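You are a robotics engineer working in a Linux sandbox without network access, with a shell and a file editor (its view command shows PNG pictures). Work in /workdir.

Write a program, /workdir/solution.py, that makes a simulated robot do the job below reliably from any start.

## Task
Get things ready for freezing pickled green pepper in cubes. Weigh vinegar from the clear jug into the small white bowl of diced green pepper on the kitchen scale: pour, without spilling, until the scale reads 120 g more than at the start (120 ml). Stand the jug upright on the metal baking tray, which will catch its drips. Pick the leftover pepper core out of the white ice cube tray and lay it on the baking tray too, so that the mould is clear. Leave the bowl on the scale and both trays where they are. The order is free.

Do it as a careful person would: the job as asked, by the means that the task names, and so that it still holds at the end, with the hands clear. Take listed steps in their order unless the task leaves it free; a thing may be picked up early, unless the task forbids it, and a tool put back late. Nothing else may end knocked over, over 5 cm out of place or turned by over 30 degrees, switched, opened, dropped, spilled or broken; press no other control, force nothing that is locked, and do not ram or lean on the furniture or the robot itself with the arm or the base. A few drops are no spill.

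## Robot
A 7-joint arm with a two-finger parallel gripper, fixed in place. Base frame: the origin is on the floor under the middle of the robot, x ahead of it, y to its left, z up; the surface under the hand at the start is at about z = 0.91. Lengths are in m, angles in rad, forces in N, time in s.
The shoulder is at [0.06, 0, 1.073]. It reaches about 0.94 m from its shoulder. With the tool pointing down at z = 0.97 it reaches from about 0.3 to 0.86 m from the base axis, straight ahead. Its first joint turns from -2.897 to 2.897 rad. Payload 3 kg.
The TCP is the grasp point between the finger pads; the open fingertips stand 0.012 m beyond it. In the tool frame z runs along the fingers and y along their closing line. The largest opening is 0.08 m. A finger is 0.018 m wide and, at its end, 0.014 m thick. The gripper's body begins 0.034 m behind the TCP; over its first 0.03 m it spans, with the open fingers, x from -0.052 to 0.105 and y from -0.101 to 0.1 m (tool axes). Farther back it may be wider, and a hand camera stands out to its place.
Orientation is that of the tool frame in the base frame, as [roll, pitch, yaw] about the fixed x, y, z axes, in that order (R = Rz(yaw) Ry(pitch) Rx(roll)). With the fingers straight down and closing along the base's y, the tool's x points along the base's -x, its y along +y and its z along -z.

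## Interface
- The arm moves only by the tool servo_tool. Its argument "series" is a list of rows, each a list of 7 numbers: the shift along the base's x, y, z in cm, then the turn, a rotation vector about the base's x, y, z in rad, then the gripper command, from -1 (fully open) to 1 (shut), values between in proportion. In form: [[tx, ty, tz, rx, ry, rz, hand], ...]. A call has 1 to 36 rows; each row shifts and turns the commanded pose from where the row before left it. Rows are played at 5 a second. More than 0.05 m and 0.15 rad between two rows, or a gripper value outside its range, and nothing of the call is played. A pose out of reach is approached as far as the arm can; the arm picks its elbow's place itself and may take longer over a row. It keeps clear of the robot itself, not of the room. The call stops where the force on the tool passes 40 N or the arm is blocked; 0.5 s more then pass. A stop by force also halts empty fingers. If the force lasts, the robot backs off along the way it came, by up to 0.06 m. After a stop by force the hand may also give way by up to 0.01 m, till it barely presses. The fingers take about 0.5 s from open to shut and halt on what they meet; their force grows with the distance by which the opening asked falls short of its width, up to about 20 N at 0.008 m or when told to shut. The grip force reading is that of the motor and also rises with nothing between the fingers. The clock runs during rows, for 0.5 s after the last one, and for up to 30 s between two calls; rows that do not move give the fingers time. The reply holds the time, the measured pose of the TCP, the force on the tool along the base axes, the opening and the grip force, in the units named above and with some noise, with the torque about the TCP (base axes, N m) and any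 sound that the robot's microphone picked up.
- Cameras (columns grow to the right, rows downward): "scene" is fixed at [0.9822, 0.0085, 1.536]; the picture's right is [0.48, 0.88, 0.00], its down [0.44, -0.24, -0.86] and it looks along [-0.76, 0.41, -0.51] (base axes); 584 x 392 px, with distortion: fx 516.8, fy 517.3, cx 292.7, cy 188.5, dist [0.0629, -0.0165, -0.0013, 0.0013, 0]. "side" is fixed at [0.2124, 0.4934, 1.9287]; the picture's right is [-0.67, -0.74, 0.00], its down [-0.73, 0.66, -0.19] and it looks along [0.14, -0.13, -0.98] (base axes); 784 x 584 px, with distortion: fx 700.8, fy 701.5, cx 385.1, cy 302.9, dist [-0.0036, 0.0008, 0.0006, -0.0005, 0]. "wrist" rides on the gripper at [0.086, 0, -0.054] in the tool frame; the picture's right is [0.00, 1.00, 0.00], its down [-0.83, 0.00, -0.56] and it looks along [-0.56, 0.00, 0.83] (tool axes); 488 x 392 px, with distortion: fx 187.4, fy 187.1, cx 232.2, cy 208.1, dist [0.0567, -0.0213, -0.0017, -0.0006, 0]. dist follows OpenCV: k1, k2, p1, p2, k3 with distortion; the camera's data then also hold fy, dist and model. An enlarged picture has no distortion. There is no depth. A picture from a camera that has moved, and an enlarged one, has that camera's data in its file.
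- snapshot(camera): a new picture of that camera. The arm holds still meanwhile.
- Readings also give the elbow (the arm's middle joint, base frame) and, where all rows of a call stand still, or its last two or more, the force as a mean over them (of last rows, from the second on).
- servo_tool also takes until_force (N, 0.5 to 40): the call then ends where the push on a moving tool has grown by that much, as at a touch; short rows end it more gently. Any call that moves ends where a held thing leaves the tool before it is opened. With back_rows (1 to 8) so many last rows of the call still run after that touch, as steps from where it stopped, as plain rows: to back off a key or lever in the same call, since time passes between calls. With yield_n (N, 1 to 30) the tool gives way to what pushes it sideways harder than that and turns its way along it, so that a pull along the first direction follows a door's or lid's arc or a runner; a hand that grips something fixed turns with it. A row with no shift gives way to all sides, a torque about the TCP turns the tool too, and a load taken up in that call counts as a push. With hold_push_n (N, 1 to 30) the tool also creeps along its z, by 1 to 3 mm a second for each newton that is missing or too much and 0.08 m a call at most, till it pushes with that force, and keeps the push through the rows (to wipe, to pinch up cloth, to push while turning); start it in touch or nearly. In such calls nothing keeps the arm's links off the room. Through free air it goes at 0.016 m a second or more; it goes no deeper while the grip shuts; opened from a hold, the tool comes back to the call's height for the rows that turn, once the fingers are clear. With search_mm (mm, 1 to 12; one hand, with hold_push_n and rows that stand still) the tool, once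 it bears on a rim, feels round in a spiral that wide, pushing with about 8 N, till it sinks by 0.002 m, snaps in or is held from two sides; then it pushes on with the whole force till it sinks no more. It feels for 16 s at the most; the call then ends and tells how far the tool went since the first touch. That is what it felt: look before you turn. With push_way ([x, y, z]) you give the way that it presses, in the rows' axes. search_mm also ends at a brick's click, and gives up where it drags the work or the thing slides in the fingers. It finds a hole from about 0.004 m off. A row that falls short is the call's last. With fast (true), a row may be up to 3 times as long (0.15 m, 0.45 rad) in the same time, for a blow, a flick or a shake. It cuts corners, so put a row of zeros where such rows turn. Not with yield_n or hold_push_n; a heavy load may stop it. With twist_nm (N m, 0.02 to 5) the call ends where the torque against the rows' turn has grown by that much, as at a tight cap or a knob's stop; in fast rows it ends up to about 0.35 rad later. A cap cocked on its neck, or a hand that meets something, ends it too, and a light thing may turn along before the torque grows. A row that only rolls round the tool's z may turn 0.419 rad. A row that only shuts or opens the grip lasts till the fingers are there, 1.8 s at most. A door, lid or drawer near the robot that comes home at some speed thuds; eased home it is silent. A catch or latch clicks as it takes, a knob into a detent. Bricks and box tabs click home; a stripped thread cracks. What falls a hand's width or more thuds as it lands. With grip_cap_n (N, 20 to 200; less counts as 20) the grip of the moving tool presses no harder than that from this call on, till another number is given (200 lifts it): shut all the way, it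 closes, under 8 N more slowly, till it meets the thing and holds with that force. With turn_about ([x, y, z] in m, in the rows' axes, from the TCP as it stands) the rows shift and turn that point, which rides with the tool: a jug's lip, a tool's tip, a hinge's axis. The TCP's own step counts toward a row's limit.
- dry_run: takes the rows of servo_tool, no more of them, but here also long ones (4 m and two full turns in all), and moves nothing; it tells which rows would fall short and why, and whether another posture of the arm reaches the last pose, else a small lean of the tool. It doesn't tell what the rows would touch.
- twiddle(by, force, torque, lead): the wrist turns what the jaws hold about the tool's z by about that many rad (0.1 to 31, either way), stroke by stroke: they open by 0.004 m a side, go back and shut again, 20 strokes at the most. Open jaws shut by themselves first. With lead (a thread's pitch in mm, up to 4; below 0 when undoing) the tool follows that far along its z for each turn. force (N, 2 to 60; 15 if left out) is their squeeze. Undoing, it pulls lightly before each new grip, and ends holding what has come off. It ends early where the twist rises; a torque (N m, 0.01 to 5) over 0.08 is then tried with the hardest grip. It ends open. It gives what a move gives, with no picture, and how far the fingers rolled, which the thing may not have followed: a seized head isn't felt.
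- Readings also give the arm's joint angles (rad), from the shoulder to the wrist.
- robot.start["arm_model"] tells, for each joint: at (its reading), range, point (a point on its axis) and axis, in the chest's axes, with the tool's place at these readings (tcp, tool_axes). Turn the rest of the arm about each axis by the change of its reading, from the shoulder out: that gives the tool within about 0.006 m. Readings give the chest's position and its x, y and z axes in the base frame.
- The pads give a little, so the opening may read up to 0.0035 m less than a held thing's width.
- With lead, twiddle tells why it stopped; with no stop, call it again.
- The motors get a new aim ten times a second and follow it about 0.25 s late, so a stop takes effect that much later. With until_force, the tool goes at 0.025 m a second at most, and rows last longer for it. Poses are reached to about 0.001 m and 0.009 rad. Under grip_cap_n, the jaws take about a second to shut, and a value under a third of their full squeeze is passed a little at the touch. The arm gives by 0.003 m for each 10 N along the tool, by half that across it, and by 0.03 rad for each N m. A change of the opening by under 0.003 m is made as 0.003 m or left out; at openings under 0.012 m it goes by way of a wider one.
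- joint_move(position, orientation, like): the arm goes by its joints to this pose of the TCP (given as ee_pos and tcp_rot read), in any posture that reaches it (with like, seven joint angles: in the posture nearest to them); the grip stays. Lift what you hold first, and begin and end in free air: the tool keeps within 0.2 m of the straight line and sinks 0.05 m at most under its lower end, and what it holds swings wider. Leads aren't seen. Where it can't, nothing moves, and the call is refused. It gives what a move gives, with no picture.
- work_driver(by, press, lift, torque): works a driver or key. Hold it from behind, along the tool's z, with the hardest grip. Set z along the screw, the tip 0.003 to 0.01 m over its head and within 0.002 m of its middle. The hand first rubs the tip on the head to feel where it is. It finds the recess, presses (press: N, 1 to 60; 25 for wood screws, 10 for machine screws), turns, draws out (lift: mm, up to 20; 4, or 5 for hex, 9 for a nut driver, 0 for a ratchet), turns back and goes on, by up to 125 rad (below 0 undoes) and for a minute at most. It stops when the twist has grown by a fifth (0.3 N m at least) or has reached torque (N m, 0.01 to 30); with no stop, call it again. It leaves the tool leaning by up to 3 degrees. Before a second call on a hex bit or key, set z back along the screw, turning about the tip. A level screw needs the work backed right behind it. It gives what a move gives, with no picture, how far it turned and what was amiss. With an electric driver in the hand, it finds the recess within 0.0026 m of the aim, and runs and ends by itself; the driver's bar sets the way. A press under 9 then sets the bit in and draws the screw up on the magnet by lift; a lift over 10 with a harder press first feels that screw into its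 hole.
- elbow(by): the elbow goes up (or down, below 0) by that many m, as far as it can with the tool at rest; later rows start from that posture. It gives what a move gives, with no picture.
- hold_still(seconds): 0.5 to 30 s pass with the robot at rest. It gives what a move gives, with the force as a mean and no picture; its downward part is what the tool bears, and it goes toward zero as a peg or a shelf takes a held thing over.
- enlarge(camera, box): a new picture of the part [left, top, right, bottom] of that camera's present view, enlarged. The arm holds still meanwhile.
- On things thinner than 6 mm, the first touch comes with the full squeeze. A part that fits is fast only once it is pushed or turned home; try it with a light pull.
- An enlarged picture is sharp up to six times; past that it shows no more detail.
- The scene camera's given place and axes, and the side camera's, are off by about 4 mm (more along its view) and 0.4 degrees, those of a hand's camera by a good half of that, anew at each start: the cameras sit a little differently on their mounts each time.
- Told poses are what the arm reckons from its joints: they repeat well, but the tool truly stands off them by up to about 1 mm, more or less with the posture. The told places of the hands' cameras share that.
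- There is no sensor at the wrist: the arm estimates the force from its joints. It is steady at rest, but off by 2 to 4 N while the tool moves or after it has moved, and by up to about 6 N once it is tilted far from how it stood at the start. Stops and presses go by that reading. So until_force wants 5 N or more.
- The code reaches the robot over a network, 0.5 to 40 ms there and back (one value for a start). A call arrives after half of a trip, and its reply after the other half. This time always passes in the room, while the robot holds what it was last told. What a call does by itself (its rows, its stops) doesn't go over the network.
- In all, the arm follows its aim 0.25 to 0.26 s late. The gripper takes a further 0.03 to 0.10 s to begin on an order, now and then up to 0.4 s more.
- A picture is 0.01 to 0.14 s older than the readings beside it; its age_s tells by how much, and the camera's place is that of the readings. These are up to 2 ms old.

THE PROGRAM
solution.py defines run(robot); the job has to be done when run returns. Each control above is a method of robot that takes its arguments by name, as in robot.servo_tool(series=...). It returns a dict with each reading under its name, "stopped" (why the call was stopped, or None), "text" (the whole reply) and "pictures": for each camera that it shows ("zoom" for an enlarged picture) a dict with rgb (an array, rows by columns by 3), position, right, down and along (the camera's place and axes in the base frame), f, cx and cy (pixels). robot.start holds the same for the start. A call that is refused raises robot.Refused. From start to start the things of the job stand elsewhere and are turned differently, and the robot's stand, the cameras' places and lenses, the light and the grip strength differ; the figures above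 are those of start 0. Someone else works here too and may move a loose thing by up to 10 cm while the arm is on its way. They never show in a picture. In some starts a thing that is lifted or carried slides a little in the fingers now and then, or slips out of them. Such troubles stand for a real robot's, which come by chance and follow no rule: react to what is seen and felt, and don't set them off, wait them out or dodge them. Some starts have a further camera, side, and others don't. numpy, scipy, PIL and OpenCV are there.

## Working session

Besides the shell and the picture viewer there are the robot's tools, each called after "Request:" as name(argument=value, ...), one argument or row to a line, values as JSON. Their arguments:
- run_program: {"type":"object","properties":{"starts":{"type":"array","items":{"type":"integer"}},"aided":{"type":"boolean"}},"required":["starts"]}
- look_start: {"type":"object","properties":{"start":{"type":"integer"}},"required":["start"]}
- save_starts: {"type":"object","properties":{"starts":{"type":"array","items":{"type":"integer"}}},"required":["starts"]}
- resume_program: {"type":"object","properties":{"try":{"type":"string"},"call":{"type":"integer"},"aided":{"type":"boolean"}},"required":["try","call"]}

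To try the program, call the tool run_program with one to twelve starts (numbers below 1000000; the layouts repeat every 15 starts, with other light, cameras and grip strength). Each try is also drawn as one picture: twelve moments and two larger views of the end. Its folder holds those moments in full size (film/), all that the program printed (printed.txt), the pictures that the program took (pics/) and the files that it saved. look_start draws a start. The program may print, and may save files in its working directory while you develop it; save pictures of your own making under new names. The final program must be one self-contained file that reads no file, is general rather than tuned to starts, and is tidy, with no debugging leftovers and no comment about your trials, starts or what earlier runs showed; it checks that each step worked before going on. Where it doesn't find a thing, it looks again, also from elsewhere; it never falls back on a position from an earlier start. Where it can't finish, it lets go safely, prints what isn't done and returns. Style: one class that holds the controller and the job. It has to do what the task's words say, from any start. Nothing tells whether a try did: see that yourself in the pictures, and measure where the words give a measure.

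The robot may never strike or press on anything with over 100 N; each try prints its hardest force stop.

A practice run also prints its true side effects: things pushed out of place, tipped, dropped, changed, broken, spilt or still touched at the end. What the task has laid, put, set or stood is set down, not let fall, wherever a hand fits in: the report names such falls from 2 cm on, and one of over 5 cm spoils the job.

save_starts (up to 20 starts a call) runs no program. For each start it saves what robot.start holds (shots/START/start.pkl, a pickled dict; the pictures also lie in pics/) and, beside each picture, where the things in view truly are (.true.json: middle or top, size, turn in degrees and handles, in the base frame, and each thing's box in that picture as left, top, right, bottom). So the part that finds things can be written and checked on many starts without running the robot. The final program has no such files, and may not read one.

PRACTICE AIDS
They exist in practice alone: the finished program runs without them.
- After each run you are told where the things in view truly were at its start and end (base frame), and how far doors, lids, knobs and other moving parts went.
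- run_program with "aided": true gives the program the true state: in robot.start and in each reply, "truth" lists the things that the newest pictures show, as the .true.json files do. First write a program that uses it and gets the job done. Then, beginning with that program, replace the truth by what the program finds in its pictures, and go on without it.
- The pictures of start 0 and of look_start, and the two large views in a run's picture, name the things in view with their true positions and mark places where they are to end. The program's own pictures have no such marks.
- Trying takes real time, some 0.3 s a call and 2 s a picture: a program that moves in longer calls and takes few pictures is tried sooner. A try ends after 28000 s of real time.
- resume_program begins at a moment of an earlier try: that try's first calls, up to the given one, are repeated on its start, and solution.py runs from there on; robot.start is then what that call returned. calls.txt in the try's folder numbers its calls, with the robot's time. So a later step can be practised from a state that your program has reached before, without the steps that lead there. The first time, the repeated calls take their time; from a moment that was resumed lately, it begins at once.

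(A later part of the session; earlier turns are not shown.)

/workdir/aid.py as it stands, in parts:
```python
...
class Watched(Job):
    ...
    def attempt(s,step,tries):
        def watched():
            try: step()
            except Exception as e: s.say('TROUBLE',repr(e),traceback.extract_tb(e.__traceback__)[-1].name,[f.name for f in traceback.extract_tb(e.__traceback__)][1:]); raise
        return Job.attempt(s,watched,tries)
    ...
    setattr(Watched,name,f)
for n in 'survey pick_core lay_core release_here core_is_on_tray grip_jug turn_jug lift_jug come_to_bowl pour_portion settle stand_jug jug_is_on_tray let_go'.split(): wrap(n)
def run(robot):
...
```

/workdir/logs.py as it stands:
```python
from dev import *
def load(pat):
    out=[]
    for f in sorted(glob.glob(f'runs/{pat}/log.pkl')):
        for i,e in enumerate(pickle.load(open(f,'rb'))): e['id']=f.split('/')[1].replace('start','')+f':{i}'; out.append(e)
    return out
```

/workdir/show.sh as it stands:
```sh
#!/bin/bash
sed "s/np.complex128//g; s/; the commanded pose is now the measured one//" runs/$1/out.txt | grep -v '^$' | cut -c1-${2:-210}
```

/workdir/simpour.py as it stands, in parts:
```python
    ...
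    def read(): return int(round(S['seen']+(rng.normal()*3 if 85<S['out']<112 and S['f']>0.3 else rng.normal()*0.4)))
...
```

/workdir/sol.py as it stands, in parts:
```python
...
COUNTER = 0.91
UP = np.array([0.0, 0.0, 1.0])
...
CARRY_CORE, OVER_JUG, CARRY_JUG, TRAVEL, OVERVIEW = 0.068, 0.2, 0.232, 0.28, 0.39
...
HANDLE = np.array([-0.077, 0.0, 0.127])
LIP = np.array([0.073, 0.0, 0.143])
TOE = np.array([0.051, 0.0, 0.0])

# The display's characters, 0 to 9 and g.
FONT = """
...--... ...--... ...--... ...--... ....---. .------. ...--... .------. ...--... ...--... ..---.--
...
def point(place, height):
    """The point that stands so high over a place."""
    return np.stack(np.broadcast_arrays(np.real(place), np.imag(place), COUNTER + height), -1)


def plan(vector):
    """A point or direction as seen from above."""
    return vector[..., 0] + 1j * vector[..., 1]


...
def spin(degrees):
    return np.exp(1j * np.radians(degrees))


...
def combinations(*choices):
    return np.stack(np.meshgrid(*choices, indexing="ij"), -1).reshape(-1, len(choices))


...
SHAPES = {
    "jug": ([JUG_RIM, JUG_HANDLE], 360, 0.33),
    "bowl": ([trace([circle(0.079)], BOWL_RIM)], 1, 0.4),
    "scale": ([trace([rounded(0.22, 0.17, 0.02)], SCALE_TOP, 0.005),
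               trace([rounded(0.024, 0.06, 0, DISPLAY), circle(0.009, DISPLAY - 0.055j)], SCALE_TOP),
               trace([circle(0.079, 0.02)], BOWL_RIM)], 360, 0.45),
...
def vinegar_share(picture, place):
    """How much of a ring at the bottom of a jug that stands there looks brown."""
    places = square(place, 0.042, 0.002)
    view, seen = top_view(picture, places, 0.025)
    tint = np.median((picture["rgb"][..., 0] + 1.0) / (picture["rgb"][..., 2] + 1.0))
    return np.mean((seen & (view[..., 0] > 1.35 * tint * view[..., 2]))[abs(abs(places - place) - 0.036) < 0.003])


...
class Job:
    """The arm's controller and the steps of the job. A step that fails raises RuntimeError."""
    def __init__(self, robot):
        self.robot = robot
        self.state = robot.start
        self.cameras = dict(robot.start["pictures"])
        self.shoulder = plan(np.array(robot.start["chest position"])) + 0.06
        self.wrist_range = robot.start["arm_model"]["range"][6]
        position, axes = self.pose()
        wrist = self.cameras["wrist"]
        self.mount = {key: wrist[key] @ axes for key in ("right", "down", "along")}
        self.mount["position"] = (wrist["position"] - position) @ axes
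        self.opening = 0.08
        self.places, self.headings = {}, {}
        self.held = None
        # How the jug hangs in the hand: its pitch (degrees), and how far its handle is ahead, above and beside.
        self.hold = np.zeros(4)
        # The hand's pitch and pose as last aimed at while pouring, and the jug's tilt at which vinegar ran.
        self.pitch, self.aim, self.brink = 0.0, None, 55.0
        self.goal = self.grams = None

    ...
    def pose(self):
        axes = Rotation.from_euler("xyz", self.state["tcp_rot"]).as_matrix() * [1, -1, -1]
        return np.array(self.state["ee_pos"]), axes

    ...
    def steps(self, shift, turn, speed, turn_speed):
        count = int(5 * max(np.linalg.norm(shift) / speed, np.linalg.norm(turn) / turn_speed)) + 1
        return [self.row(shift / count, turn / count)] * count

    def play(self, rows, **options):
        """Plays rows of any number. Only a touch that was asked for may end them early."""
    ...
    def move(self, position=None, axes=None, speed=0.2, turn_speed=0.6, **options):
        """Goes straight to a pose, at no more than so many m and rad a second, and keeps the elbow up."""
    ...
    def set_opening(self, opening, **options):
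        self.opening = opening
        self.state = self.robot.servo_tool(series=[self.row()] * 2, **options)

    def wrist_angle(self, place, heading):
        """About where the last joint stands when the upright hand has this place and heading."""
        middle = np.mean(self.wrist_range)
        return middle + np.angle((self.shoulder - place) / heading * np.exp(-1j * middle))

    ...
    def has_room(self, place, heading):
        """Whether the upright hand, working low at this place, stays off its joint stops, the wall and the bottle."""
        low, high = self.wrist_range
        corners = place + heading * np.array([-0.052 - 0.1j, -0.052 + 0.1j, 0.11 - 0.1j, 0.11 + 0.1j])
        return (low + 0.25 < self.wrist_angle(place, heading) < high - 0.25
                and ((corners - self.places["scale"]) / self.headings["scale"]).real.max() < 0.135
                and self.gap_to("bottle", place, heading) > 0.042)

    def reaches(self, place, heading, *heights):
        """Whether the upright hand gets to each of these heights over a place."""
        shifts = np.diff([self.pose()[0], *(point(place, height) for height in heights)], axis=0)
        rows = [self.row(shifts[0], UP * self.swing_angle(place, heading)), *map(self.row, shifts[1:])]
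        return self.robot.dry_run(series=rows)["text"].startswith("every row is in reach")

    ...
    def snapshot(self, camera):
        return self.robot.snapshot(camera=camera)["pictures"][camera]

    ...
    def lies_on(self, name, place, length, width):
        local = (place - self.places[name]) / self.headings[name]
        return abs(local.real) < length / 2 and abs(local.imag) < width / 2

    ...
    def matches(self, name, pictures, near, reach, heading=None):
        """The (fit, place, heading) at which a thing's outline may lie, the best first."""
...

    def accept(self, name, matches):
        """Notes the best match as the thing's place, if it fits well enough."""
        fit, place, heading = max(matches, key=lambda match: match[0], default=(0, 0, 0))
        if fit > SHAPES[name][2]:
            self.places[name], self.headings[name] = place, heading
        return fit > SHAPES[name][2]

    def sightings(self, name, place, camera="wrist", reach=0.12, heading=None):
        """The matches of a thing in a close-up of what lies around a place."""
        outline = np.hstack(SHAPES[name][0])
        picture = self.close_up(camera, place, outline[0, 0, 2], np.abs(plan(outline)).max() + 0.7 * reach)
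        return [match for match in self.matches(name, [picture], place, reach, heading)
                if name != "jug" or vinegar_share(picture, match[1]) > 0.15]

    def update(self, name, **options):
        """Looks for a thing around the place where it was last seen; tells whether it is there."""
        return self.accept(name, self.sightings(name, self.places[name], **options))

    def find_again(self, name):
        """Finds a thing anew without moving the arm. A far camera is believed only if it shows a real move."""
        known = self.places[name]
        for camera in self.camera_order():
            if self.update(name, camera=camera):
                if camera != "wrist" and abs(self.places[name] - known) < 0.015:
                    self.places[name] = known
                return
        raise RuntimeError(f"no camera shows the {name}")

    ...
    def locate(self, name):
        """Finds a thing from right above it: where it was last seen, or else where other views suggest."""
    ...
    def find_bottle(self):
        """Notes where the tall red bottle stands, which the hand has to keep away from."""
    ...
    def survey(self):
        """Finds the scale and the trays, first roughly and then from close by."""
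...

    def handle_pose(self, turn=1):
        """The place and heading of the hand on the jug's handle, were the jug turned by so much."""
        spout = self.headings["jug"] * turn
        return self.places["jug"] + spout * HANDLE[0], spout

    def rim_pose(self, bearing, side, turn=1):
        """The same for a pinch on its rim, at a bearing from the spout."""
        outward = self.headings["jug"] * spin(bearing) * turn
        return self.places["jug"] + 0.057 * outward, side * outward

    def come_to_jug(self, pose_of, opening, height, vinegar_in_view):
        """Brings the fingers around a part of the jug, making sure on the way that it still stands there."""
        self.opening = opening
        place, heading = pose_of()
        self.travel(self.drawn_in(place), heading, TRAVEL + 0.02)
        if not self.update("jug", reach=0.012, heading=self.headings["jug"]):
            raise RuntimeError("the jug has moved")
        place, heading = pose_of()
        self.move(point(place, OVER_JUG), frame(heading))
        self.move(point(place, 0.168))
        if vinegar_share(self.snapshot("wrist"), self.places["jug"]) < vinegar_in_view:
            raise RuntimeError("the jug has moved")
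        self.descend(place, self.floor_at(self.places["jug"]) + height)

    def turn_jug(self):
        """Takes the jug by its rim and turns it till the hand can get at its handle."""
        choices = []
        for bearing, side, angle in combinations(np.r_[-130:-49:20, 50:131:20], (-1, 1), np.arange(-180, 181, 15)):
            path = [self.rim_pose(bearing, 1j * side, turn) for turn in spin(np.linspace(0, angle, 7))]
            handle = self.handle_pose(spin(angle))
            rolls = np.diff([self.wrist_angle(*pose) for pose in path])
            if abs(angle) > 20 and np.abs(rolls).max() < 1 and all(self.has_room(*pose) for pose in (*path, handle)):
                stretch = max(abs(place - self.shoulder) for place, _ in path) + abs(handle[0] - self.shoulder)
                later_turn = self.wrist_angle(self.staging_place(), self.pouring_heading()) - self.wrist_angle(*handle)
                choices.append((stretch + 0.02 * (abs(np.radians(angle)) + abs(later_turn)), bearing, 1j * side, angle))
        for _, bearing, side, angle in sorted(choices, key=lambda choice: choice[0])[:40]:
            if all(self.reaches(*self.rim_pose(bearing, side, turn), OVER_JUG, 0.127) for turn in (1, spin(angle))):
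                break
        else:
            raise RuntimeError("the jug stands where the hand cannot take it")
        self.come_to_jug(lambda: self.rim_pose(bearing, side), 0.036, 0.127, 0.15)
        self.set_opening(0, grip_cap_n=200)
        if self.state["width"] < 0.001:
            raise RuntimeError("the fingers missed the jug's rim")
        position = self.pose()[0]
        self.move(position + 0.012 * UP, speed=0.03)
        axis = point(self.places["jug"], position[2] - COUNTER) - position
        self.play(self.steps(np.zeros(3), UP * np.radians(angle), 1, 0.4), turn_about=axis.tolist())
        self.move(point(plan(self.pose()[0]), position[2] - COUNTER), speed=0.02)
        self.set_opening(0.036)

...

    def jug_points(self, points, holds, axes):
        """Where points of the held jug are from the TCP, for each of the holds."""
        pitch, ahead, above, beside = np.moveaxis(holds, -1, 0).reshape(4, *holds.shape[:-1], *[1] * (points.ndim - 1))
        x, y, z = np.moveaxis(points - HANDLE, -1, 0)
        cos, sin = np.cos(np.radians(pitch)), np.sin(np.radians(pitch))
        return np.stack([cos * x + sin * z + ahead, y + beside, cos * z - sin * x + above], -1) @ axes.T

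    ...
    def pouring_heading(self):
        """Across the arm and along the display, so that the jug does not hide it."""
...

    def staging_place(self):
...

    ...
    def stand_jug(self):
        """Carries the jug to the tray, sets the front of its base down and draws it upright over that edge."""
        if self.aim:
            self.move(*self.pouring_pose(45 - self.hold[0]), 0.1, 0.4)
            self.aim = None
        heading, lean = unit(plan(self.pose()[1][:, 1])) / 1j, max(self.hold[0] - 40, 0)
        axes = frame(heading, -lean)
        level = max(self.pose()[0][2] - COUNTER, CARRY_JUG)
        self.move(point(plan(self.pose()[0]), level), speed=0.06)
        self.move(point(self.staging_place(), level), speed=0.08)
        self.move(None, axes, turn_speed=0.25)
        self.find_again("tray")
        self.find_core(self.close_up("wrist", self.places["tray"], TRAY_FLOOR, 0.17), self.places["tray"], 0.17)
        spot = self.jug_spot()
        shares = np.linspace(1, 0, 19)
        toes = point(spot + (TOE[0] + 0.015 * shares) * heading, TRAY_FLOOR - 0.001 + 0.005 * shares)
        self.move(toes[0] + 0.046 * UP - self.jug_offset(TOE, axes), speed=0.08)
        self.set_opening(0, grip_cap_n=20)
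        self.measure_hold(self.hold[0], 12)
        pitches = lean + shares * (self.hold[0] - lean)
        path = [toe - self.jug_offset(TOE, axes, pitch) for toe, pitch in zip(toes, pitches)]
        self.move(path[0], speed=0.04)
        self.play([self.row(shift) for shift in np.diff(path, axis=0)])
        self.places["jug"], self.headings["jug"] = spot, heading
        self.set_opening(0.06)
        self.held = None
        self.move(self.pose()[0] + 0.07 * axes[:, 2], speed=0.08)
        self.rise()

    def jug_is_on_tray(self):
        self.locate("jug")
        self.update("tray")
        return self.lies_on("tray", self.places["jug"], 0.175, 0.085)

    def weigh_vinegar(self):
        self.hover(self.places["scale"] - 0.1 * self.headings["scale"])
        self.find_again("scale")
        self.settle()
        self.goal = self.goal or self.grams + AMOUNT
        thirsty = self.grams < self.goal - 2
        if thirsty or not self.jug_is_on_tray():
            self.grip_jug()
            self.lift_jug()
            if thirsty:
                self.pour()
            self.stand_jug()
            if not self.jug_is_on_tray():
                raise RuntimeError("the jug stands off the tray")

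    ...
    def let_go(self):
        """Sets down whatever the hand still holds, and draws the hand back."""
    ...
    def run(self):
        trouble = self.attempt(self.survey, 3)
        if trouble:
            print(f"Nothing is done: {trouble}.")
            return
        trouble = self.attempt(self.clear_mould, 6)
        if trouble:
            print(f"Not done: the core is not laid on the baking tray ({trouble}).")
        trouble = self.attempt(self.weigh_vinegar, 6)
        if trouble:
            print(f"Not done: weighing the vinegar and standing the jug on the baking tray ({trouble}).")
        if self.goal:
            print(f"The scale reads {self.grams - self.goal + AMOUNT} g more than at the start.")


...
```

```bash
cd /workdir && ./show.sh 036_start27 200; (cat sol.py aid.py; echo "CAP=200; HEIGHTS=[0.03,0.05,0.06,0.07,0.08,0.1]"; cat exp_drop.py) > solution.py
```

```text
drop from toe 0.03 tilt 15 g 25.2 -> tilt 14 moved (-112+62j) turned 90
cpu 0.19310212200000004 clock 74.5 calls 11 qmin [-0.12, 0.35, 0.74, 1.48, -0.3, 1.12, -2.79] qmax [-0.11, 0.41, 0.77, 1.74, -0.24, 1.41, -2.75]
```

Request:
resume_program(
  try="034_start27",
  call=51,
  aided=true,
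)

```text
start 27: the program ran to its end; ended at 80 s after 15 calls; force stops 0; side effects: none; picture: runs/037_start27/film.png
truly, at the start (base frame, m): measuring jug middle [0.677, 0.343, 0.982], turned -161.0 degrees; small white bowl middle [0.477, 0.633, 0.961], turned 135.0 degrees; tray top [0.431, 0.18, 0.914], turned -124.0 degrees; red pepper core middle [0.203, 0.47, 0.958], turned -140.0 degrees; baking tray middle [0.431, 0.18, 0.919], turned -124.0 degrees
truly, at the end (base frame, m): measuring jug middle [0.669, 0.321, 0.982], turned -68.0 degrees; small white bowl middle [0.477, 0.633, 0.961], turned 135.0 degrees; tray top [0.431, 0.18, 0.914], turned -124.0 degrees; red pepper core middle [0.477, 0.255, 0.931], turned -141.0 degrees; dish soap flip lid middle [0.788, 0.435, 1.129], turned to -0.0 degrees (shut 0.0, open 150.0); dish soap middle [0.788, 0.435, 1.016], turned -45.0 degrees; plug middle [0.857, 0.305, 0.926], turned -45.0 degrees; tap spout middle [0.941, 0.12, 1.182], turned to 0.0 degrees (shut 0.0, open 60.0); baking tray middle [0.431, 0.18, 0.919], turned -124.0 degrees; kitchen scale tare button middle [0.441, 0.519, 0.929], slid to -0.0 (shut 0.0, open 0.002); green pepper chunk middle [0.502, 0.616, 0.935], turned -37.0 degrees; green pepper chunk middle [0.475, 0.602, 0.935], turned -94.0 degrees; tap lever middle [1.038, 0.133, 0.982], turned to -0.0 degrees (shut 0.0, open 40.0); kitchen scale middle [0.463, 0.619, 0.919], turned -45.0 degrees; green pepper chunk middle [0.504, 0.648, 0.935], turned 23.0 degrees; green pepper chunk middle [0.449, 0.62, 0.935], turned -149.0 degrees
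truly, parts that move: dish soap flip lid turns from 0 (shut) to 150 (open) degrees: -0 at the start, -0 to -0 on the way, -0 at the end; kitchen scale tare button slides from 0 (shut) to 2 (open) mm: -0 at the start, -0 to -0 on the way, -0 at the end; top sink unit drawer slides from 0 (shut) to 475 (open) mm: 0 at the start, 0 to 0 on the way, 0 at the end; tap spout turns from 0 (shut) to 60 (open) degrees: 0 at the start, 0 to 0 on the way, 0 at the end; tap lever turns from 0 (shut) to 40 (open) degrees: -0 at the start, -0 to -0 on the way, -0 at the end
  ELBOW servo_tool 12 [-0.403, 1.386, 1.974, 1.363, -1.459, 1.997, -3.643] [0.6663, 0.2775, 1.124]
  ALARM 12 ['out of reach, approached as far as the arm can: row 11 (row 11: joint 7 at its end (1 is at the shoulder); short by 0.006 m and 0.087 rad)']
    raise RuntimeError("the arm fell short")
RuntimeError: the arm fell short
```

```bash
cd /workdir && ./show.sh 037_start27 200
```

```text
drop from toe 0.03 tilt 1 g 42.0 -> tilt 0 moved (-12-5j) turned 94
  ELBOW servo_tool 12 [-0.403, 1.386, 1.974, 1.363, -1.459, 1.997, -3.643] [0.6663, 0.2775, 1.124]
  ALARM 12 ['out of reach, approached as far as the arm can: row 11 (row 11: joint 7 at its end (1 is at the shoulder); short by 0.006 m and 0.087 rad)']
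  !! 12 80.4 None ['out of reach, approached as far as the arm can: row 11 (row 11: joint 7 at its end (1 is at the shoulder); short by 0.006 m and 0.087 rad)'] [0.6663, 0.2775, 1.124] [1.9, -0.7, 0.3
Traceback (most recent call last):
  File "solution.py", line 1079, in run
    try: j.run()
         ~~~~~^^
  File "solution.py", line 1105, in exp_run
    s.move(point(c2+h2*HANDLE[0],0.2),frame(h2)); s.move(point(c2+h2*HANDLE[0],HANDLE[2]),speed=0.08); spout=h2
    ~~~~~~^^^^^^^^^^^^^^^^^^^^^^^^^^^^^^^^^^^^^^
  File "solution.py", line 285, in move
    self.play(self.steps(shift, turn, speed, turn_speed), **options)
    ~~~~~~~~~^^^^^^^^^^^^^^^^^^^^^^^^^^^^^^^^^^^^^^^^^^^^^^^^^^^^^^^
  File "solution.py", line 1058, in play
    try: Job.play(s,rows,**o)
         ~~~~~~~~^^^^^^^^^^^^
  File "solution.py", line 277, in play
    raise RuntimeError("the arm fell short")
RuntimeError: the arm fell short
cpu 0.11772954400000002 clock 80.4 calls 12 qmin [-0.4, 0.28, 0.74, 1.36, -1.46, 1.12, -3.64] qmax [-0.11, 1.39, 1.97, 1.77, -0.19, 2.0, -2.75]
```

View /workdir/runs/037_start27/film.png

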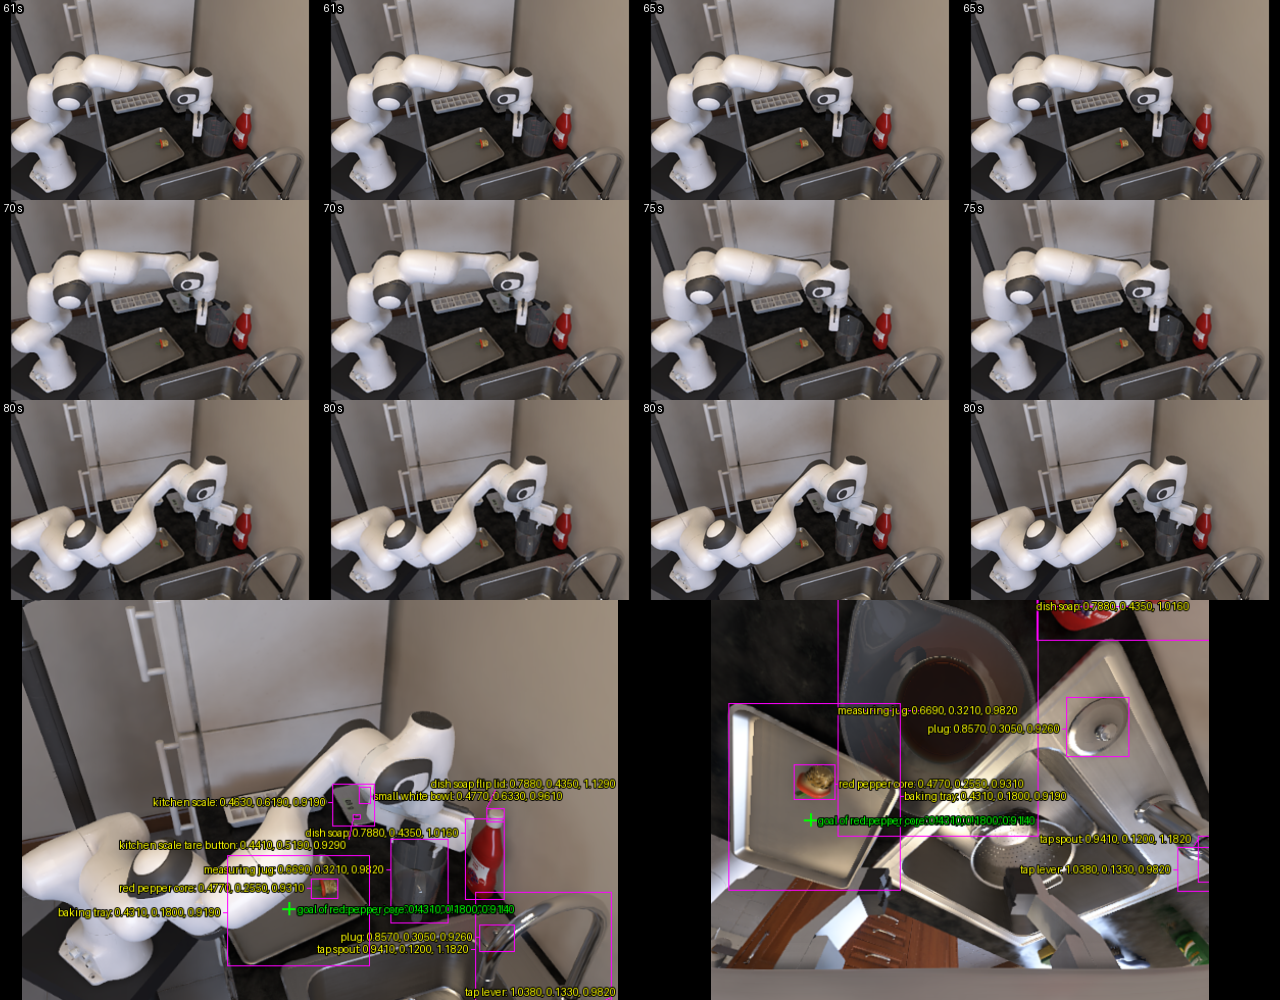

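```bash
cd /workdir && tail -20 runs/037_start27/calls.txt; ls runs/037_start27/pics | tail; ls runs/037_start27/film
```

```text
47 58.5 s servo_tool
48 59.2 s servo_tool
49 59.2 s snapshot
50 61.4 s servo_tool
51 64.5 s servo_tool
52 64.5 s snapshot
53 64.5 s snapshot
54 64.5 s snapshot
55 64.6 s enlarge
56 65.5 s servo_tool
57 67.6 s servo_tool
58 69.7 s servo_tool
59 69.7 s enlarge
60 71.8 s servo_tool
61 71.8 s enlarge
62 73.0 s servo_tool
63 75.0 s hold_still
64 76.8 s servo_tool
65 76.8 s enlarge
66 80.4 s servo_tool
066_side.json
066_side.png
067_zoom.json
067_zoom.png
072_zoom.json
072_zoom.png
074_zoom.json
074_zoom.png
079_zoom.json
079_zoom.png
00_61s.png
01_61s.png
02_65s.png
03_65s.png
04_70s.png
05_70s.png
06_75s.png
07_75s.png
08_80s.png
09_80s.png
10_80s.png
11_80s.png
```

```bash
cd /workdir && python3 - <<'EOF'
s=open('sol.py').read()
def rep(a,b):
    global s
    assert s.count(a)==1,(s.count(a),a)
    s=s.replace(a,b)
rep('''    def handle_pose(self, turn=1):
        """The place and heading of the hand on the jug's handle, were the jug turned by so much."""
        spout = self.headings["jug"] * turn
        return self.places["jug"] + spout * HANDLE[0], spout

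    def rim_pose(self, bearing, side, turn=1):
        """The same for a pinch on its rim, at a bearing from the spout."""
        outward = self.headings["jug"] * spin(bearing) * turn
        return self.places["jug"] + 0.057 * outward, side * outward
''','''    def handle_pose(self, angle=0, shift=0):
        """The place and heading of the hand on the jug's handle, were the jug turned and shifted by so much."""
        spout = self.headings["jug"] * spin(angle)
        return self.places["jug"] + shift + spout * HANDLE[0], spout

    def rim_pose(self, bearing, side, angle=0, shift=0):
        """The same for a pinch on its rim, at a bearing from the spout."""
        outward = self.headings["jug"] * spin(bearing + angle)
        return self.places["jug"] + shift + 0.057 * outward, 1j * side * outward
''')
a=s.index('    def turn_jug(self):'); b=s.index('    def jug_points(')
s=s[:a]+'''    def turn_jug(self, shift=0):
        """Takes the jug by its rim, shifts it by so much, and turns it till the hand can get at its handle."""
        choices = []
        for bearing, side, angle in combinations(np.r_[-130:-49:20, 50:131:20], (-1, 1), np.arange(-180, 181, 15)):
            path = [self.rim_pose(bearing, side, share * angle, share * shift) for share in np.linspace(0, 1, 7)]
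            handle = self.handle_pose(angle, shift)
            smooth = np.abs(np.diff([self.wrist_angle(*pose) for pose in path])).max() < 1
            if (shift or abs(angle) > 20) and smooth and all(self.has_room(*pose) for pose in (*path, handle)):
                stretch = max(abs(place - self.shoulder) for place, _ in path) + abs(handle[0] - self.shoulder)
                later_turn = self.wrist_angle(self.staging_place(), self.pouring_heading()) - self.wrist_angle(*handle)
                choices.append((stretch + 0.02 * (abs(np.radians(angle)) + abs(later_turn)), bearing, side, angle))
        for _, bearing, side, angle in sorted(choices)[:40]:
            if all(self.reaches(*self.rim_pose(bearing, side, *way), OVER_JUG, PINCH) for way in ((), (angle, shift))):
                break
        else:
            raise RuntimeError("the jug stands where the hand cannot take it")
        self.come_to_jug(lambda: self.rim_pose(bearing, side), 0.036, PINCH, 0.15)
        self.set_opening(0, grip_cap_n=200)
        if self.state["width"] < 0.001:
            raise RuntimeError("the fingers missed the jug's rim")
        position = self.pose()[0]
        self.move(position + (0.025 if shift else 0.012) * UP, speed=0.03)
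        axis = point(self.places["jug"], position[2] - COUNTER) - position
        self.play(self.steps(point(shift, -COUNTER), UP * np.radians(angle), 0.05, 0.4), turn_about=axis.tolist())
        self.move(point(plan(self.pose()[0]), PINCH - 0.025), speed=0.02, until_force=8)
        self.set_opening(0.036)
        self.places["jug"] += shift
        self.locate("jug")

    def jug_may_lean(self):
        """Whether the jug is so near an edge of the tray or the scale that its base may rest on it."""
        place = self.places["jug"]
        return self.lies_on("scale", place, 0.39, 0.34) or (self.lies_on("tray", place, 0.47, 0.38)
                                                            and not self.lies_on("tray", place, 0.175, 0.085))

    def grip_jug(self):
        self.locate("jug")
        self.find_bottle()
        taken_from = self.places.pop("lifted", self.places["jug"])
        if abs(taken_from - self.places["jug"]) > 0.02 and self.jug_may_lean():
            self.turn_jug(taken_from - self.places["jug"])
        for turns_left in (2, 1, 0):
            if self.has_room(*self.handle_pose()) and self.reaches(*self.handle_pose(), CARRY_JUG, HANDLE[2]):
                break
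            if not turns_left:
                raise RuntimeError("the jug's handle is out of reach")
            self.turn_jug()
        self.come_to_jug(self.handle_pose, 0.064, HANDLE[2], 0.75)
        self.set_opening(0, grip_cap_n=20)
        if self.state["width"] < 0.017:
            # The fingers have met under the top of the handle.
            self.set_opening(0.05)
            self.move(self.pose()[0] + 0.005 * UP)
            self.set_opening(0, grip_cap_n=20)
        if not 0.017 < self.state["width"] < 0.026:
            raise RuntimeError("the fingers missed the jug's handle")
        self.held = "jug"

'''+s[b:]
rep('''TOE = np.array([0.051, 0.0, 0.0])
''','''TOE = np.array([0.051, 0.0, 0.0])
# The height at which its wall is pinched.
PINCH = 0.133
''')
open('sol.py','w').write(s)
EOF
grep -n "lifted" sol.py
```

```text
739:        taken_from = self.places.pop("lifted", self.places["jug"])
```

```bash
cd /workdir && python3 - <<'EOF'
s=open('sol.py').read()
def rep(a,b):
    global s
    assert s.count(a)==1,(s.count(a),a)
    s=s.replace(a,b)
a=s.index('    def turn_jug(self, shift=0):'); b=s.index('        self.come_to_jug(self.handle_pose')
s=s[:a]+'''    def plan_turn(self, shift=0):
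        """The pinch and the turn that, with a shift, let the hand get at the jug's handle; None if there are none."""
        choices = []
        for bearing, side, angle in combinations(np.r_[-130:-49:20, 50:131:20], (-1, 1), np.arange(-180, 181, 15)):
            path = [self.rim_pose(bearing, side, share * angle, share * shift) for share in np.linspace(0, 1, 7)]
            handle = self.handle_pose(angle, shift)
            smooth = np.abs(np.diff([self.wrist_angle(*pose) for pose in path])).max() < 1
            if (shift or abs(angle) > 20) and smooth and all(self.has_room(*pose) for pose in (*path, handle)):
                stretch = max(abs(place - self.shoulder) for place, _ in path) + abs(handle[0] - self.shoulder)
                later_turn = self.wrist_angle(self.staging_place(), self.pouring_heading()) - self.wrist_angle(*handle)
                choices.append((stretch + 0.02 * (abs(np.radians(angle)) + abs(later_turn)), bearing, side, angle))
        for _, bearing, side, angle in sorted(choices)[:40]:
            if all(self.reaches(*self.rim_pose(bearing, side, *way), OVER_JUG, PINCH) for way in ((), (angle, shift))):
                return bearing, side, angle, shift
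        return None

    def turn_jug(self, bearing, side, angle, shift):
        """Takes the jug by its rim, turns and shifts it just above the counter, and sets it down."""
        self.come_to_jug(lambda: self.rim_pose(bearing, side), 0.036, PINCH, 0.15)
        self.set_opening(0, grip_cap_n=200)
        if self.state["width"] < 0.001:
            raise RuntimeError("the fingers missed the jug's rim")
        position = self.pose()[0]
        self.move(position + (0.025 if shift else 0.012) * UP, speed=0.03)
        axis = point(self.places["jug"], position[2] - COUNTER) - position
        self.play(self.steps(point(shift, -COUNTER), UP * np.radians(angle), 0.05, 0.4), turn_about=axis.tolist())
        self.move(point(plan(self.pose()[0]), PINCH - 0.025), speed=0.02, until_force=8)
        self.set_opening(0.036)
        self.places["jug"] += shift
        self.locate("jug")

    def straighten_jug(self):
        """Moves the jug back to its last good place if it has landed where it may lean on the scale or the tray."""
        self.locate("jug")
        place = self.places["jug"]
        on_edge = self.lies_on("tray", place, 0.47, 0.38) and not self.lies_on("tray", place, *JUG_ROOM)
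        if abs(self.good_place - place) > 0.02 and (on_edge or self.lies_on("scale", place, 0.39, 0.34)):
            turn = self.plan_turn(self.good_place - place)
            if turn:
                self.turn_jug(*turn)

    def grip_jug(self):
        self.locate("jug")
        self.find_bottle()
        for turns_left in (2, 1, 0):
            if self.has_room(*self.handle_pose()) and self.reaches(*self.handle_pose(), CARRY_JUG, HANDLE[2]):
                break
            turn = turns_left and self.plan_turn()
            if not turn:
                raise RuntimeError("the jug stands where the hand cannot take it")
            self.turn_jug(*turn)
'''+s[b:]
rep('''        self.held = "jug"
''','''        self.held, self.good_place = "jug", self.places["jug"]
''')
rep('''        self.places["jug"], self.headings["jug"] = spot, heading
''','''        self.places["jug"] = self.good_place = spot
''')
rep('''self.lies_on("tray", self.places["jug"], 0.175, 0.085)''','''self.lies_on("tray", self.places["jug"], *JUG_ROOM)''')
rep('''# The height at which its wall is pinched.
PINCH = 0.133
''','''# The height at which its wall is pinched, and the part of the tray in which it stands flat.
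PINCH, JUG_ROOM = 0.133, (0.175, 0.085)
''')
rep('''    def weigh_vinegar(self):
''','''    def weigh_vinegar(self):
        if self.good_place:
            self.straighten_jug()
''')
rep('''        self.held = None
        # How''','''        self.held = self.good_place = None
        # How''')
rep('self.attempt(self.weigh_vinegar, 6)','self.attempt(self.weigh_vinegar, 10)')
open('sol.py','w').write(s)
a=open('aid.py').read()
a=a.replace("grip_jug turn_jug","grip_jug turn_jug straighten_jug")
open('aid.py','w').write(a)
EOF
cat > exp_lean.py <<'EOF'

def exp_run(s):
    s.robot.touched.add('measuring jug')
    s.opening=0.05; s.let_go(); s.cameras={c:s.snapshot(c) for c in s.cameras}
    s.survey(); s.find_bottle(); s.good_place=0.584+0.430j; s.places['jug']=0.47+0.44j
    print(s.attempt(s.weigh_vinegar,4),s.grams)
Watched.run=exp_run
EOF
cat sol.py aid.py exp_lean.py > solution.py
```

```text
(no output)
```

Request:
resume_program(
  try="031_start18",
  call=104,
  aided=true,
)

```text
start 18: the program ran to its end; ended at 178 s after 69 calls; force stops 0; side effects: none; picture: runs/038_start18/film.png
truly, at the start (base frame, m): measuring jug middle [0.575, 0.439, 0.982], turned 137.0 degrees; small white bowl middle [0.421, 0.654, 0.961], turned 135.0 degrees; tray top [0.315, 0.318, 0.914], turned 53.0 degrees; red pepper core middle [0.147, 0.491, 0.958], turned -140.0 degrees; baking tray middle [0.315, 0.318, 0.919], turned 53.0 degrees; dish soap flip lid middle [0.732, 0.456, 1.129], turned to -0.0 degrees (shut 0.0, open 150.0); kitchen scale tare button middle [0.385, 0.54, 0.929], slid to -0.0 (shut 0.0, open 0.002); dish soap middle [0.732, 0.456, 1.016], turned -45.0 degrees
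truly, at the end (base frame, m): measuring jug middle [0.459, 0.442, 0.993], turned 177.0 degrees; small white bowl middle [0.421, 0.654, 0.961], turned 135.0 degrees; tray top [0.313, 0.317, 0.914], turned 52.0 degrees; red pepper core middle [0.365, 0.385, 0.931], turned -144.0 degrees; dish soap flip lid middle [0.732, 0.456, 1.129], turned to -0.0 degrees (shut 0.0, open 150.0); kitchen scale tare button middle [0.385, 0.54, 0.929], slid to -0.0 (shut 0.0, open 0.002); baking tray middle [0.313, 0.317, 0.919], turned 52.0 degrees; green pepper chunk middle [0.419, 0.623, 0.935], turned -94.0 degrees; green pepper chunk middle [0.446, 0.637, 0.935], turned -37.0 degrees; green pepper chunk middle [0.392, 0.641, 0.935], turned -149.0 degrees; dish soap middle [0.732, 0.456, 1.016], turned -45.0 degrees; kitchen scale middle [0.407, 0.64, 0.919], turned -45.0 degrees; green pepper chunk middle [0.448, 0.669, 0.935], turned 23.0 degrees; green pepper chunk middle [0.395, 0.67, 0.935], turned 152.0 degrees; ice cube tray middle [0.166, 0.484, 0.926], turned -135.0 degrees; top sink unit drawer middle [0.351, 0.393, 0.788], slid to 0.0 (shut 0.0, open 0.475)
truly, parts that move: dish soap flip lid turns from 0 (shut) to 150 (open) degrees: -0 at the start, -0 to -0 on the way, -0 at the end; kitchen scale tare button slides from 0 (shut) to 2 (open) mm: -0 at the start, -0 to -0 on the way, -0 at the end; top sink unit drawer slides from 0 (shut) to 475 (open) mm: 0 at the start, 0 to 0 on the way, 0 at the end; freezer door turns from 0 (shut) to 112 (open) degrees: 0 at the start, 0 to 0 on the way, 0 at the end; second sink unit drawer slides from 0 (shut) to 475 (open) mm: 0 at the start, 0 to 0 on the way, 0 at the end
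[27 141s] TROUBLE RuntimeError('the jug has moved') come_to_jug ['weigh_vinegar', 'f', 'straighten_jug', 'f', 'turn_jug', 'come_to_jug']
[40 153s] TROUBLE RuntimeError('the jug has moved') come_to_jug ['weigh_vinegar', 'f', 'straighten_jug', 'f', 'turn_jug', 'come_to_jug']
[52 165s] TROUBLE RuntimeError('the jug has moved') come_to_jug ['weigh_vinegar', 'f', 'straighten_jug', 'f', 'turn_jug', 'come_to_jug']
[65 177s] TROUBLE RuntimeError('the jug has moved') come_to_jug ['weigh_vinegar', 'f', 'straighten_jug', 'f', 'turn_jug', 'come_to_jug']
```

```bash
cd /workdir && ./show.sh 038_start18 200 | grep -vE "^[0-9.]+:[0-9]+|settle|pour_portion" | tail -50
```

```text
[0 115s] let_go p [0.455, 0.4319, 1.1041] w 0.0165 g 0.1 F [-1.7, 0.0, -1.1]
[5 117s] survey p [0.4549, 0.4316, 1.1899] w 0.0501 g 0.0 F [-1.5, -0.7, -1.5]
[5 117s]  match mould 0.85 [(0.69, 0, 0), (0.69, 0, 0), (0.4, 35, 0)]
[5 117s]  match mould 0.85 [(0.64, 4, 0), (0.64, 4, 0), (0.41, 72, 0)]
[5 117s]  match mould 0.85 [(0.91, 8, 0), (0.91, 8, 0), (0.54, 30, 0)]
[5 117s]  match scale 0.85 [(0.61, 1, 0), (0.61, 1, 0), (0.32, 37, 178)]
[5 117s]  match scale 0.85 [(0.55, 5, -1), (0.55, 5, -1), (0.44, 35, 177)]
[5 117s]  match scale 0.85 [(0.79, 9, 0), (0.79, 9, 0), (0.47, 33, 180)]
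[5 117s]  match tray 0.85 [(0.75, 0, 0), (0.75, 1, 0), (0.21, 277, -16)]
[5 117s]  match tray 0.85 [(0.67, 7, 0), (0.67, 7, 0), (0.46, 401, -8)]
[5 117s]  match tray 0.85 [(0.36, 427, -8), (0.33, 8, 1), (0.33, 8, 1)]
[7 128s]  match scale 0.12 [(0.65, 0, 0), (0.65, 0, 0), (0.31, 39, -180)]
[8 128s]  match mould 0.12 [(0.81, 0, 0), (0.81, 0, 0), (0.51, 35, 0)]
[9 128s]  match tray 0.12 [(0.76, 1, 0), (0.76, 0, 0), (0.59, 16, 0)]
[11 128s]  match jug 0.45 [(0.3, 32, -85), (0.29, 30, 0), (0.26, 195, 52)]
[14 128s]  bottle (0.077-0.345j)
[14 128s] straighten_jug p [0.307, 0.3857, 1.3001] w 0.0801 g 0.1 F [-1.5, 0.9, -2.3]
[17 134s]  match jug 0.12 [(0.28, 24, 52), (0.24, 123, -131), (0.23, 14, 10)]
[20 136s]  match jug 0.12 [(0.38, 14, -1), (0.38, 14, -2), (0.15, 33, -29)]
[23 138s]  match jug 0.12 [(0.43, 16, -2), (0.4, 16, -3), (0.4, 16, -3)]
[25 138s] turn_jug p [0.5692, 0.4397, 1.189] w 0.0801 g 0.0 F [0.1, 0.7, -0.8]
[27 141s]  match jug 0.012 [(0.26, 11, 2)]
[27 141s] TROUBLE RuntimeError('the jug has moved') come_to_jug ['weigh_vinegar', 'f', 'straighten_jug', 'f', 'turn_jug', 'come_to_jug']
[27 141s] let_go p [0.4374, 0.4169, 1.2093] w 0.035 g 0.1 F [-0.2, -0.2, -0.6]
[28 142s] straighten_jug p [0.4374, 0.4169, 1.2095] w 0.0451 g 0.0 F [-0.1, -0.3, -0.6]
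[32 147s]  match jug 0.12 [(0.36, 20, -2), (0.36, 20, -1), (0.19, 109, -113)]
[34 148s]  match jug 0.12 [(0.36, 14, 1), (0.35, 13, 1), (0.18, 122, 19)]
[36 150s]  match jug 0.12 [(0.45, 14, -3), (0.45, 14, -3), (0.17, 20, 89)]
[38 150s] turn_jug p [0.5676, 0.4493, 1.1897] w 0.0801 g 0.0 F [-1.6, 0.9, -0.5]
[40 153s]  match jug 0.012 [(0.27, 11, -1)]
[40 153s] TROUBLE RuntimeError('the jug has moved') come_to_jug ['weigh_vinegar', 'f', 'straighten_jug', 'f', 'turn_jug', 'come_to_jug']
[40 153s] let_go p [0.4376, 0.4153, 1.2099] w 0.0358 g 0.1 F [0.1, -0.6, -2.0]
[41 154s] straighten_jug p [0.4375, 0.4154, 1.2099] w 0.0448 g 0.1 F [0.0, -0.3, -1.7]
[44 158s]  match jug 0.12 [(0.36, 14, -5), (0.23, 92, 133), (0.22, 93, 134)]
[46 160s]  match jug 0.12 [(0.37, 13, 1), (0.36, 13, -2), (0.16, 34, -30)]
[48 161s]  match jug 0.12 [(0.44, 15, -3), (0.44, 15, -3), (0.44, 15, -3)]
[50 161s] turn_jug p [0.5688, 0.4479, 1.19] w 0.0798 g 0.1 F [-0.7, 0.9, -1.6]
[52 165s]  match jug 0.012 [(0.25, 12, 0)]
[52 165s] TROUBLE RuntimeError('the jug has moved') come_to_jug ['weigh_vinegar', 'f', 'straighten_jug', 'f', 'turn_jug', 'come_to_jug']
[52 165s] let_go p [0.4379, 0.4158, 1.2102] w 0.0378 g 0.1 F [-0.9, -0.1, -0.2]
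[53 166s] straighten_jug p [0.4388, 0.4161, 1.2103] w 0.0448 g 0.1 F [-0.8, -0.4, -0.4]
[56 170s]  match jug 0.12 [(0.37, 14, -4), (0.37, 14, -4), (0.2, 55, -85)]
[58 172s]  match jug 0.12 [(0.38, 15, -1), (0.37, 14, -2), (0.2, 122, 18)]
[60 173s]  match jug 0.12 [(0.43, 16, -3), (0.43, 16, -3), (0.41, 14, -4)]
[62 173s] turn_jug p [0.5688, 0.4475, 1.1895] w 0.0798 g 0.0 F [-1.4, 0.5, -1.4]
[65 177s]  match jug 0.012 [(0.27, 11, 2)]
[65 177s] TROUBLE RuntimeError('the jug has moved') come_to_jug ['weigh_vinegar', 'f', 'straighten_jug', 'f', 'turn_jug', 'come_to_jug']
[65 177s] let_go p [0.4393, 0.4158, 1.2106] w 0.0378 g 0.2 F [-0.6, -0.9, 0.0]
the jug has moved None
cpu 14.159548602000001 clock 178.4 calls 66 qmin [0.26, -0.35, 0.4, 1.17, -0.27, 1.18, -2.19] qmax [0.59, 0.48, 0.62, 1.88, 0.18, 1.65, 1.65]
```

```bash
cd /workdir && cat > t_last.py <<'EOF'
from logs import *
from sol import *
from multiprocessing import Pool
E=[e for e in load('03[14]_*')+load('026_*') if e['kind']=='find' and e['name']=='jug' and e['true'] and e['reach']<0.1]
def f(i):
    e=E[i]; j=Job.__new__(Job); j.places=e['places']; j.headings=e['headings']; rng=np.random.default_rng(i); out=[]
    c=e['true'][0]
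    for k in range(8):
        d=0 if k==0 else rng.uniform(0.02,0.05)*spin(rng.uniform(0,360))
        M=j.matches('jug',e['pics'],e['near']+d,e['reach'],e['heading'])
        M=[m for m in M if vinegar_share(e['pics'][0],m[1])>0.15]
        out.append((round(float(M[0][0]),2),int(1000*abs(M[0][1]-c))) if M else None)
    return e['id'],out
if __name__=='__main__':
    for r in Pool(2).map(f,range(len(E))): print(*r)
EOF
OMP_NUM_THREADS=1 python3 t_last.py
```

```text
031_10:20 [(0.54, 3), (0.06, 51), (0.54, 3), (0.54, 3), (0.29, 2), (0.3, 3), (0.54, 3), (0.14, 14)]
031_10:23 [(0.56, 2), (0.09, 23), (0.59, 1), (0.59, 1), (0.07, 30), (0.06, 23), (0.14, 34), (0.14, 33)]
031_12:20 [(0.68, 2), (0.69, 2), (0.1, 33), (0.09, 25), (0.69, 2), (0.17, 24), (0.11, 31), (0.18, 22)]
031_18:22 [(0.68, 3), (0.68, 3), (0.09, 22), (0.68, 3), (0.31, 3), (0.06, 15), (0.68, 3), (0.68, 3)]
031_18:25 [(0.69, 3), (0.09, 32), (0.08, 24), (0.09, 32), (0.1, 24), (0.1, 34), (0.09, 32), (0.14, 29)]
031_18:29 [(0.52, 2), (0.12, 27), (0.1, 30), (0.53, 2), (0.11, 30), (0.52, 2), (0.08, 25), (0.12, 27)]
031_18:34 [(0.35, 12), (0.12, 23), (0.11, 22), (0.35, 12), (0.06, 31), (0.12, 29), (0.26, 12), (0.08, 29)]
031_18:39 [(0.4, 11), (0.11, 67), (0.08, 53), (0.1, 23), (0.35, 12), (0.36, 12), (0.13, 28), (0.13, 22)]
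031_18:45 [(0.38, 12), (0.23, 12), (0.06, 25), (0.08, 35), (0.12, 22), (0.24, 12), (0.1, 30), (0.11, 22)]
031_18:51 [(0.39, 13), (0.09, 41), (0.07, 25), (0.09, 59), (0.09, 59), (0.38, 13), (0.14, 27), (0.39, 13)]
031_20:23 [(0.38, 2), (0.1, 29), (0.11, 30), (0.11, 30), (0.13, 32), (0.08, 21), (0.09, 34), (0.17, 33)]
034_21:22 [(0.63, 4), (0.63, 4), (0.07, 30), (0.63, 4), (0.63, 4), (0.09, 26), (0.14, 26), (0.09, 31)]
034_22:20 [(0.77, 3), (0.77, 3), (0.77, 3), (0.15, 19), (0.12, 20), (0.07, 28), (0.77, 3), (0.77, 3)]
034_23:20 [(0.65, 1), (0.19, 29), (0.15, 25), (0.65, 1), (0.11, 30), (0.08, 31), (0.65, 1), (0.65, 1)]
034_24:22 [(0.65, 4), (0.13, 23), (0.14, 29), (0.13, 23), (0.08, 32), (0.12, 31), (0.12, 32), (0.08, 32)]
034_25:22 [(0.61, 4), (0.09, 61), (0.61, 4), (0.07, 36), (0.35, 3), (0.09, 24), (0.09, 39), (0.09, 24)]
034_25:25 [(0.64, 2), (0.1, 33), (0.64, 2), (0.11, 24), (0.13, 24), (0.18, 30), (0.18, 29), (0.18, 29)]
034_26:20 [(0.72, 3), (0.1, 27), (0.14, 20), (0.72, 3), (0.12, 25), (0.11, 26), (0.13, 22), (0.72, 3)]
034_27:20 [(0.65, 2), (0.13, 23), (0.08, 28), (0.15, 30), (0.16, 29), (0.11, 30), (0.13, 23), (0.12, 25)]
034_27:24 [(0.6, 2), (0.07, 26), (0.09, 31), (0.18, 20), (0.18, 20), (0.07, 26), (0.12, 29), (0.18, 20)]
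034_28:20 [(0.61, 3), (0.06, 31), (0.62, 3), (0.11, 34), (0.61, 3), (0.06, 22), (0.09, 32), (0.13, 28)]
026_10:20 [(0.54, 2), (0.32, 3), (0.07, 21), (0.06, 47), (0.54, 2), (0.3, 2), (0.54, 2), (0.01, 40)]
026_10:23 [(0.57, 0), (0.57, 0), (0.58, 0), (0.09, 23), (0.04, 24), (0.57, 0), (0.09, 26), (0.06, 28)]
026_12:20 [(0.7, 2), (0.13, 31), (0.7, 2), (0.14, 29), (0.71, 2), (0.18, 31), (0.71, 2), (0.71, 2)]
026_14:20 [(0.65, 4), (0.04, 19), (0.29, 6), (0.66, 4), (0.11, 44), (0.32, 3), (0.07, 57), (0.11, 44)]
026_14:23 [(0.74, 5), (0.74, 5), (0.74, 4), (0.74, 5), (0.16, 37), (0.74, 5), (0.74, 5), (0.74, 5)]
026_18:27 [None, None, None, None, None, None, None, None]
026_18:35 [(0.6, 1), (0.04, 43), (0.61, 1), (0.08, 40), (0.61, 1), (0.6, 1), (0.09, 19), (0.09, 40)]
026_18:38 [(0.69, 3), (0.09, 27), (0.11, 30), (0.69, 3), (0.13, 29), (0.1, 29), (0.69, 3), (0.09, 25)]
026_19:20 [(0.72, 2), (0.72, 2), (0.73, 2), (0.36, 3), (0.73, 2), (0.73, 2), (0.08, 28), (0.09, 47)]
026_19:23 [(0.64, 3), (0.12, 31), (0.63, 5), (0.16, 23), (0.63, 5), (0.64, 4), (0.64, 4), (0.09, 29)]
026_39:20 [(0.77, 5), (0.1, 30), (0.11, 28), (0.1, 30), (0.77, 5), (0.13, 26), (0.17, 27), (0.08, 28)]
026_54:20 [(0.73, 3), (0.73, 3), (0.73, 3), (0.14, 30), (0.06, 53), (0.09, 27), (0.11, 33), (0.14, 29)]
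026_59:20 [(0.52, 3), (0.53, 3), (0.08, 44), (0.07, 22), (0.25, 3), (0.25, 3), (0.52, 3), (0.53, 3)]
026_59:23 [(0.59, 1), (0.59, 1), (0.59, 2), (0.12, 36), (0.18, 38), (0.6, 1), (0.16, 38), (0.06, 34)]
```

```bash
cd /workdir && python3 - <<'EOF'
s=open('sol.py').read()
def rep(a,b):
    global s
    assert s.count(a)==1,(s.count(a),a)
    s=s.replace(a,b)
rep('''    def accept(self, name, matches):
        """Notes the best match as the thing's place, if it fits well enough."""
        fit, place, heading = max(matches, key=lambda match: match[0], default=(0, 0, 0))
        if fit > SHAPES[name][2]:
            self.places[name], self.headings[name] = place, heading
        return fit > SHAPES[name][2]
''','''    def accept(self, name, matches, least=None):
        """Notes the best match as the thing's place, if it fits well enough."""
        fit, place, heading = max(matches, key=lambda match: match[0], default=(0, 0, 0))
        if fit <= (least or SHAPES[name][2]):
            return False
        self.places[name], self.headings[name] = place, heading
        return True
''')
rep('''    def update(self, name, **options):''','''    def update(self, name, camera="wrist"):''')
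rep('''self.sightings(name, self.places[name], **options))''','''self.sightings(name, self.places[name], camera))''')
rep('''self.update(name, camera=camera)''','''self.update(name, camera)''')
rep('''        if not self.update("jug", reach=0.012, heading=self.headings["jug"]):
''','''        if not self.accept("jug", self.sightings("jug", self.places["jug"], "wrist", 0.012, self.headings["jug"]), 0.22):
''')
open('sol.py','w').write(s)
EOF
cat sol.py aid.py exp_lean.py > solution.py
```

```text
(no output)
```

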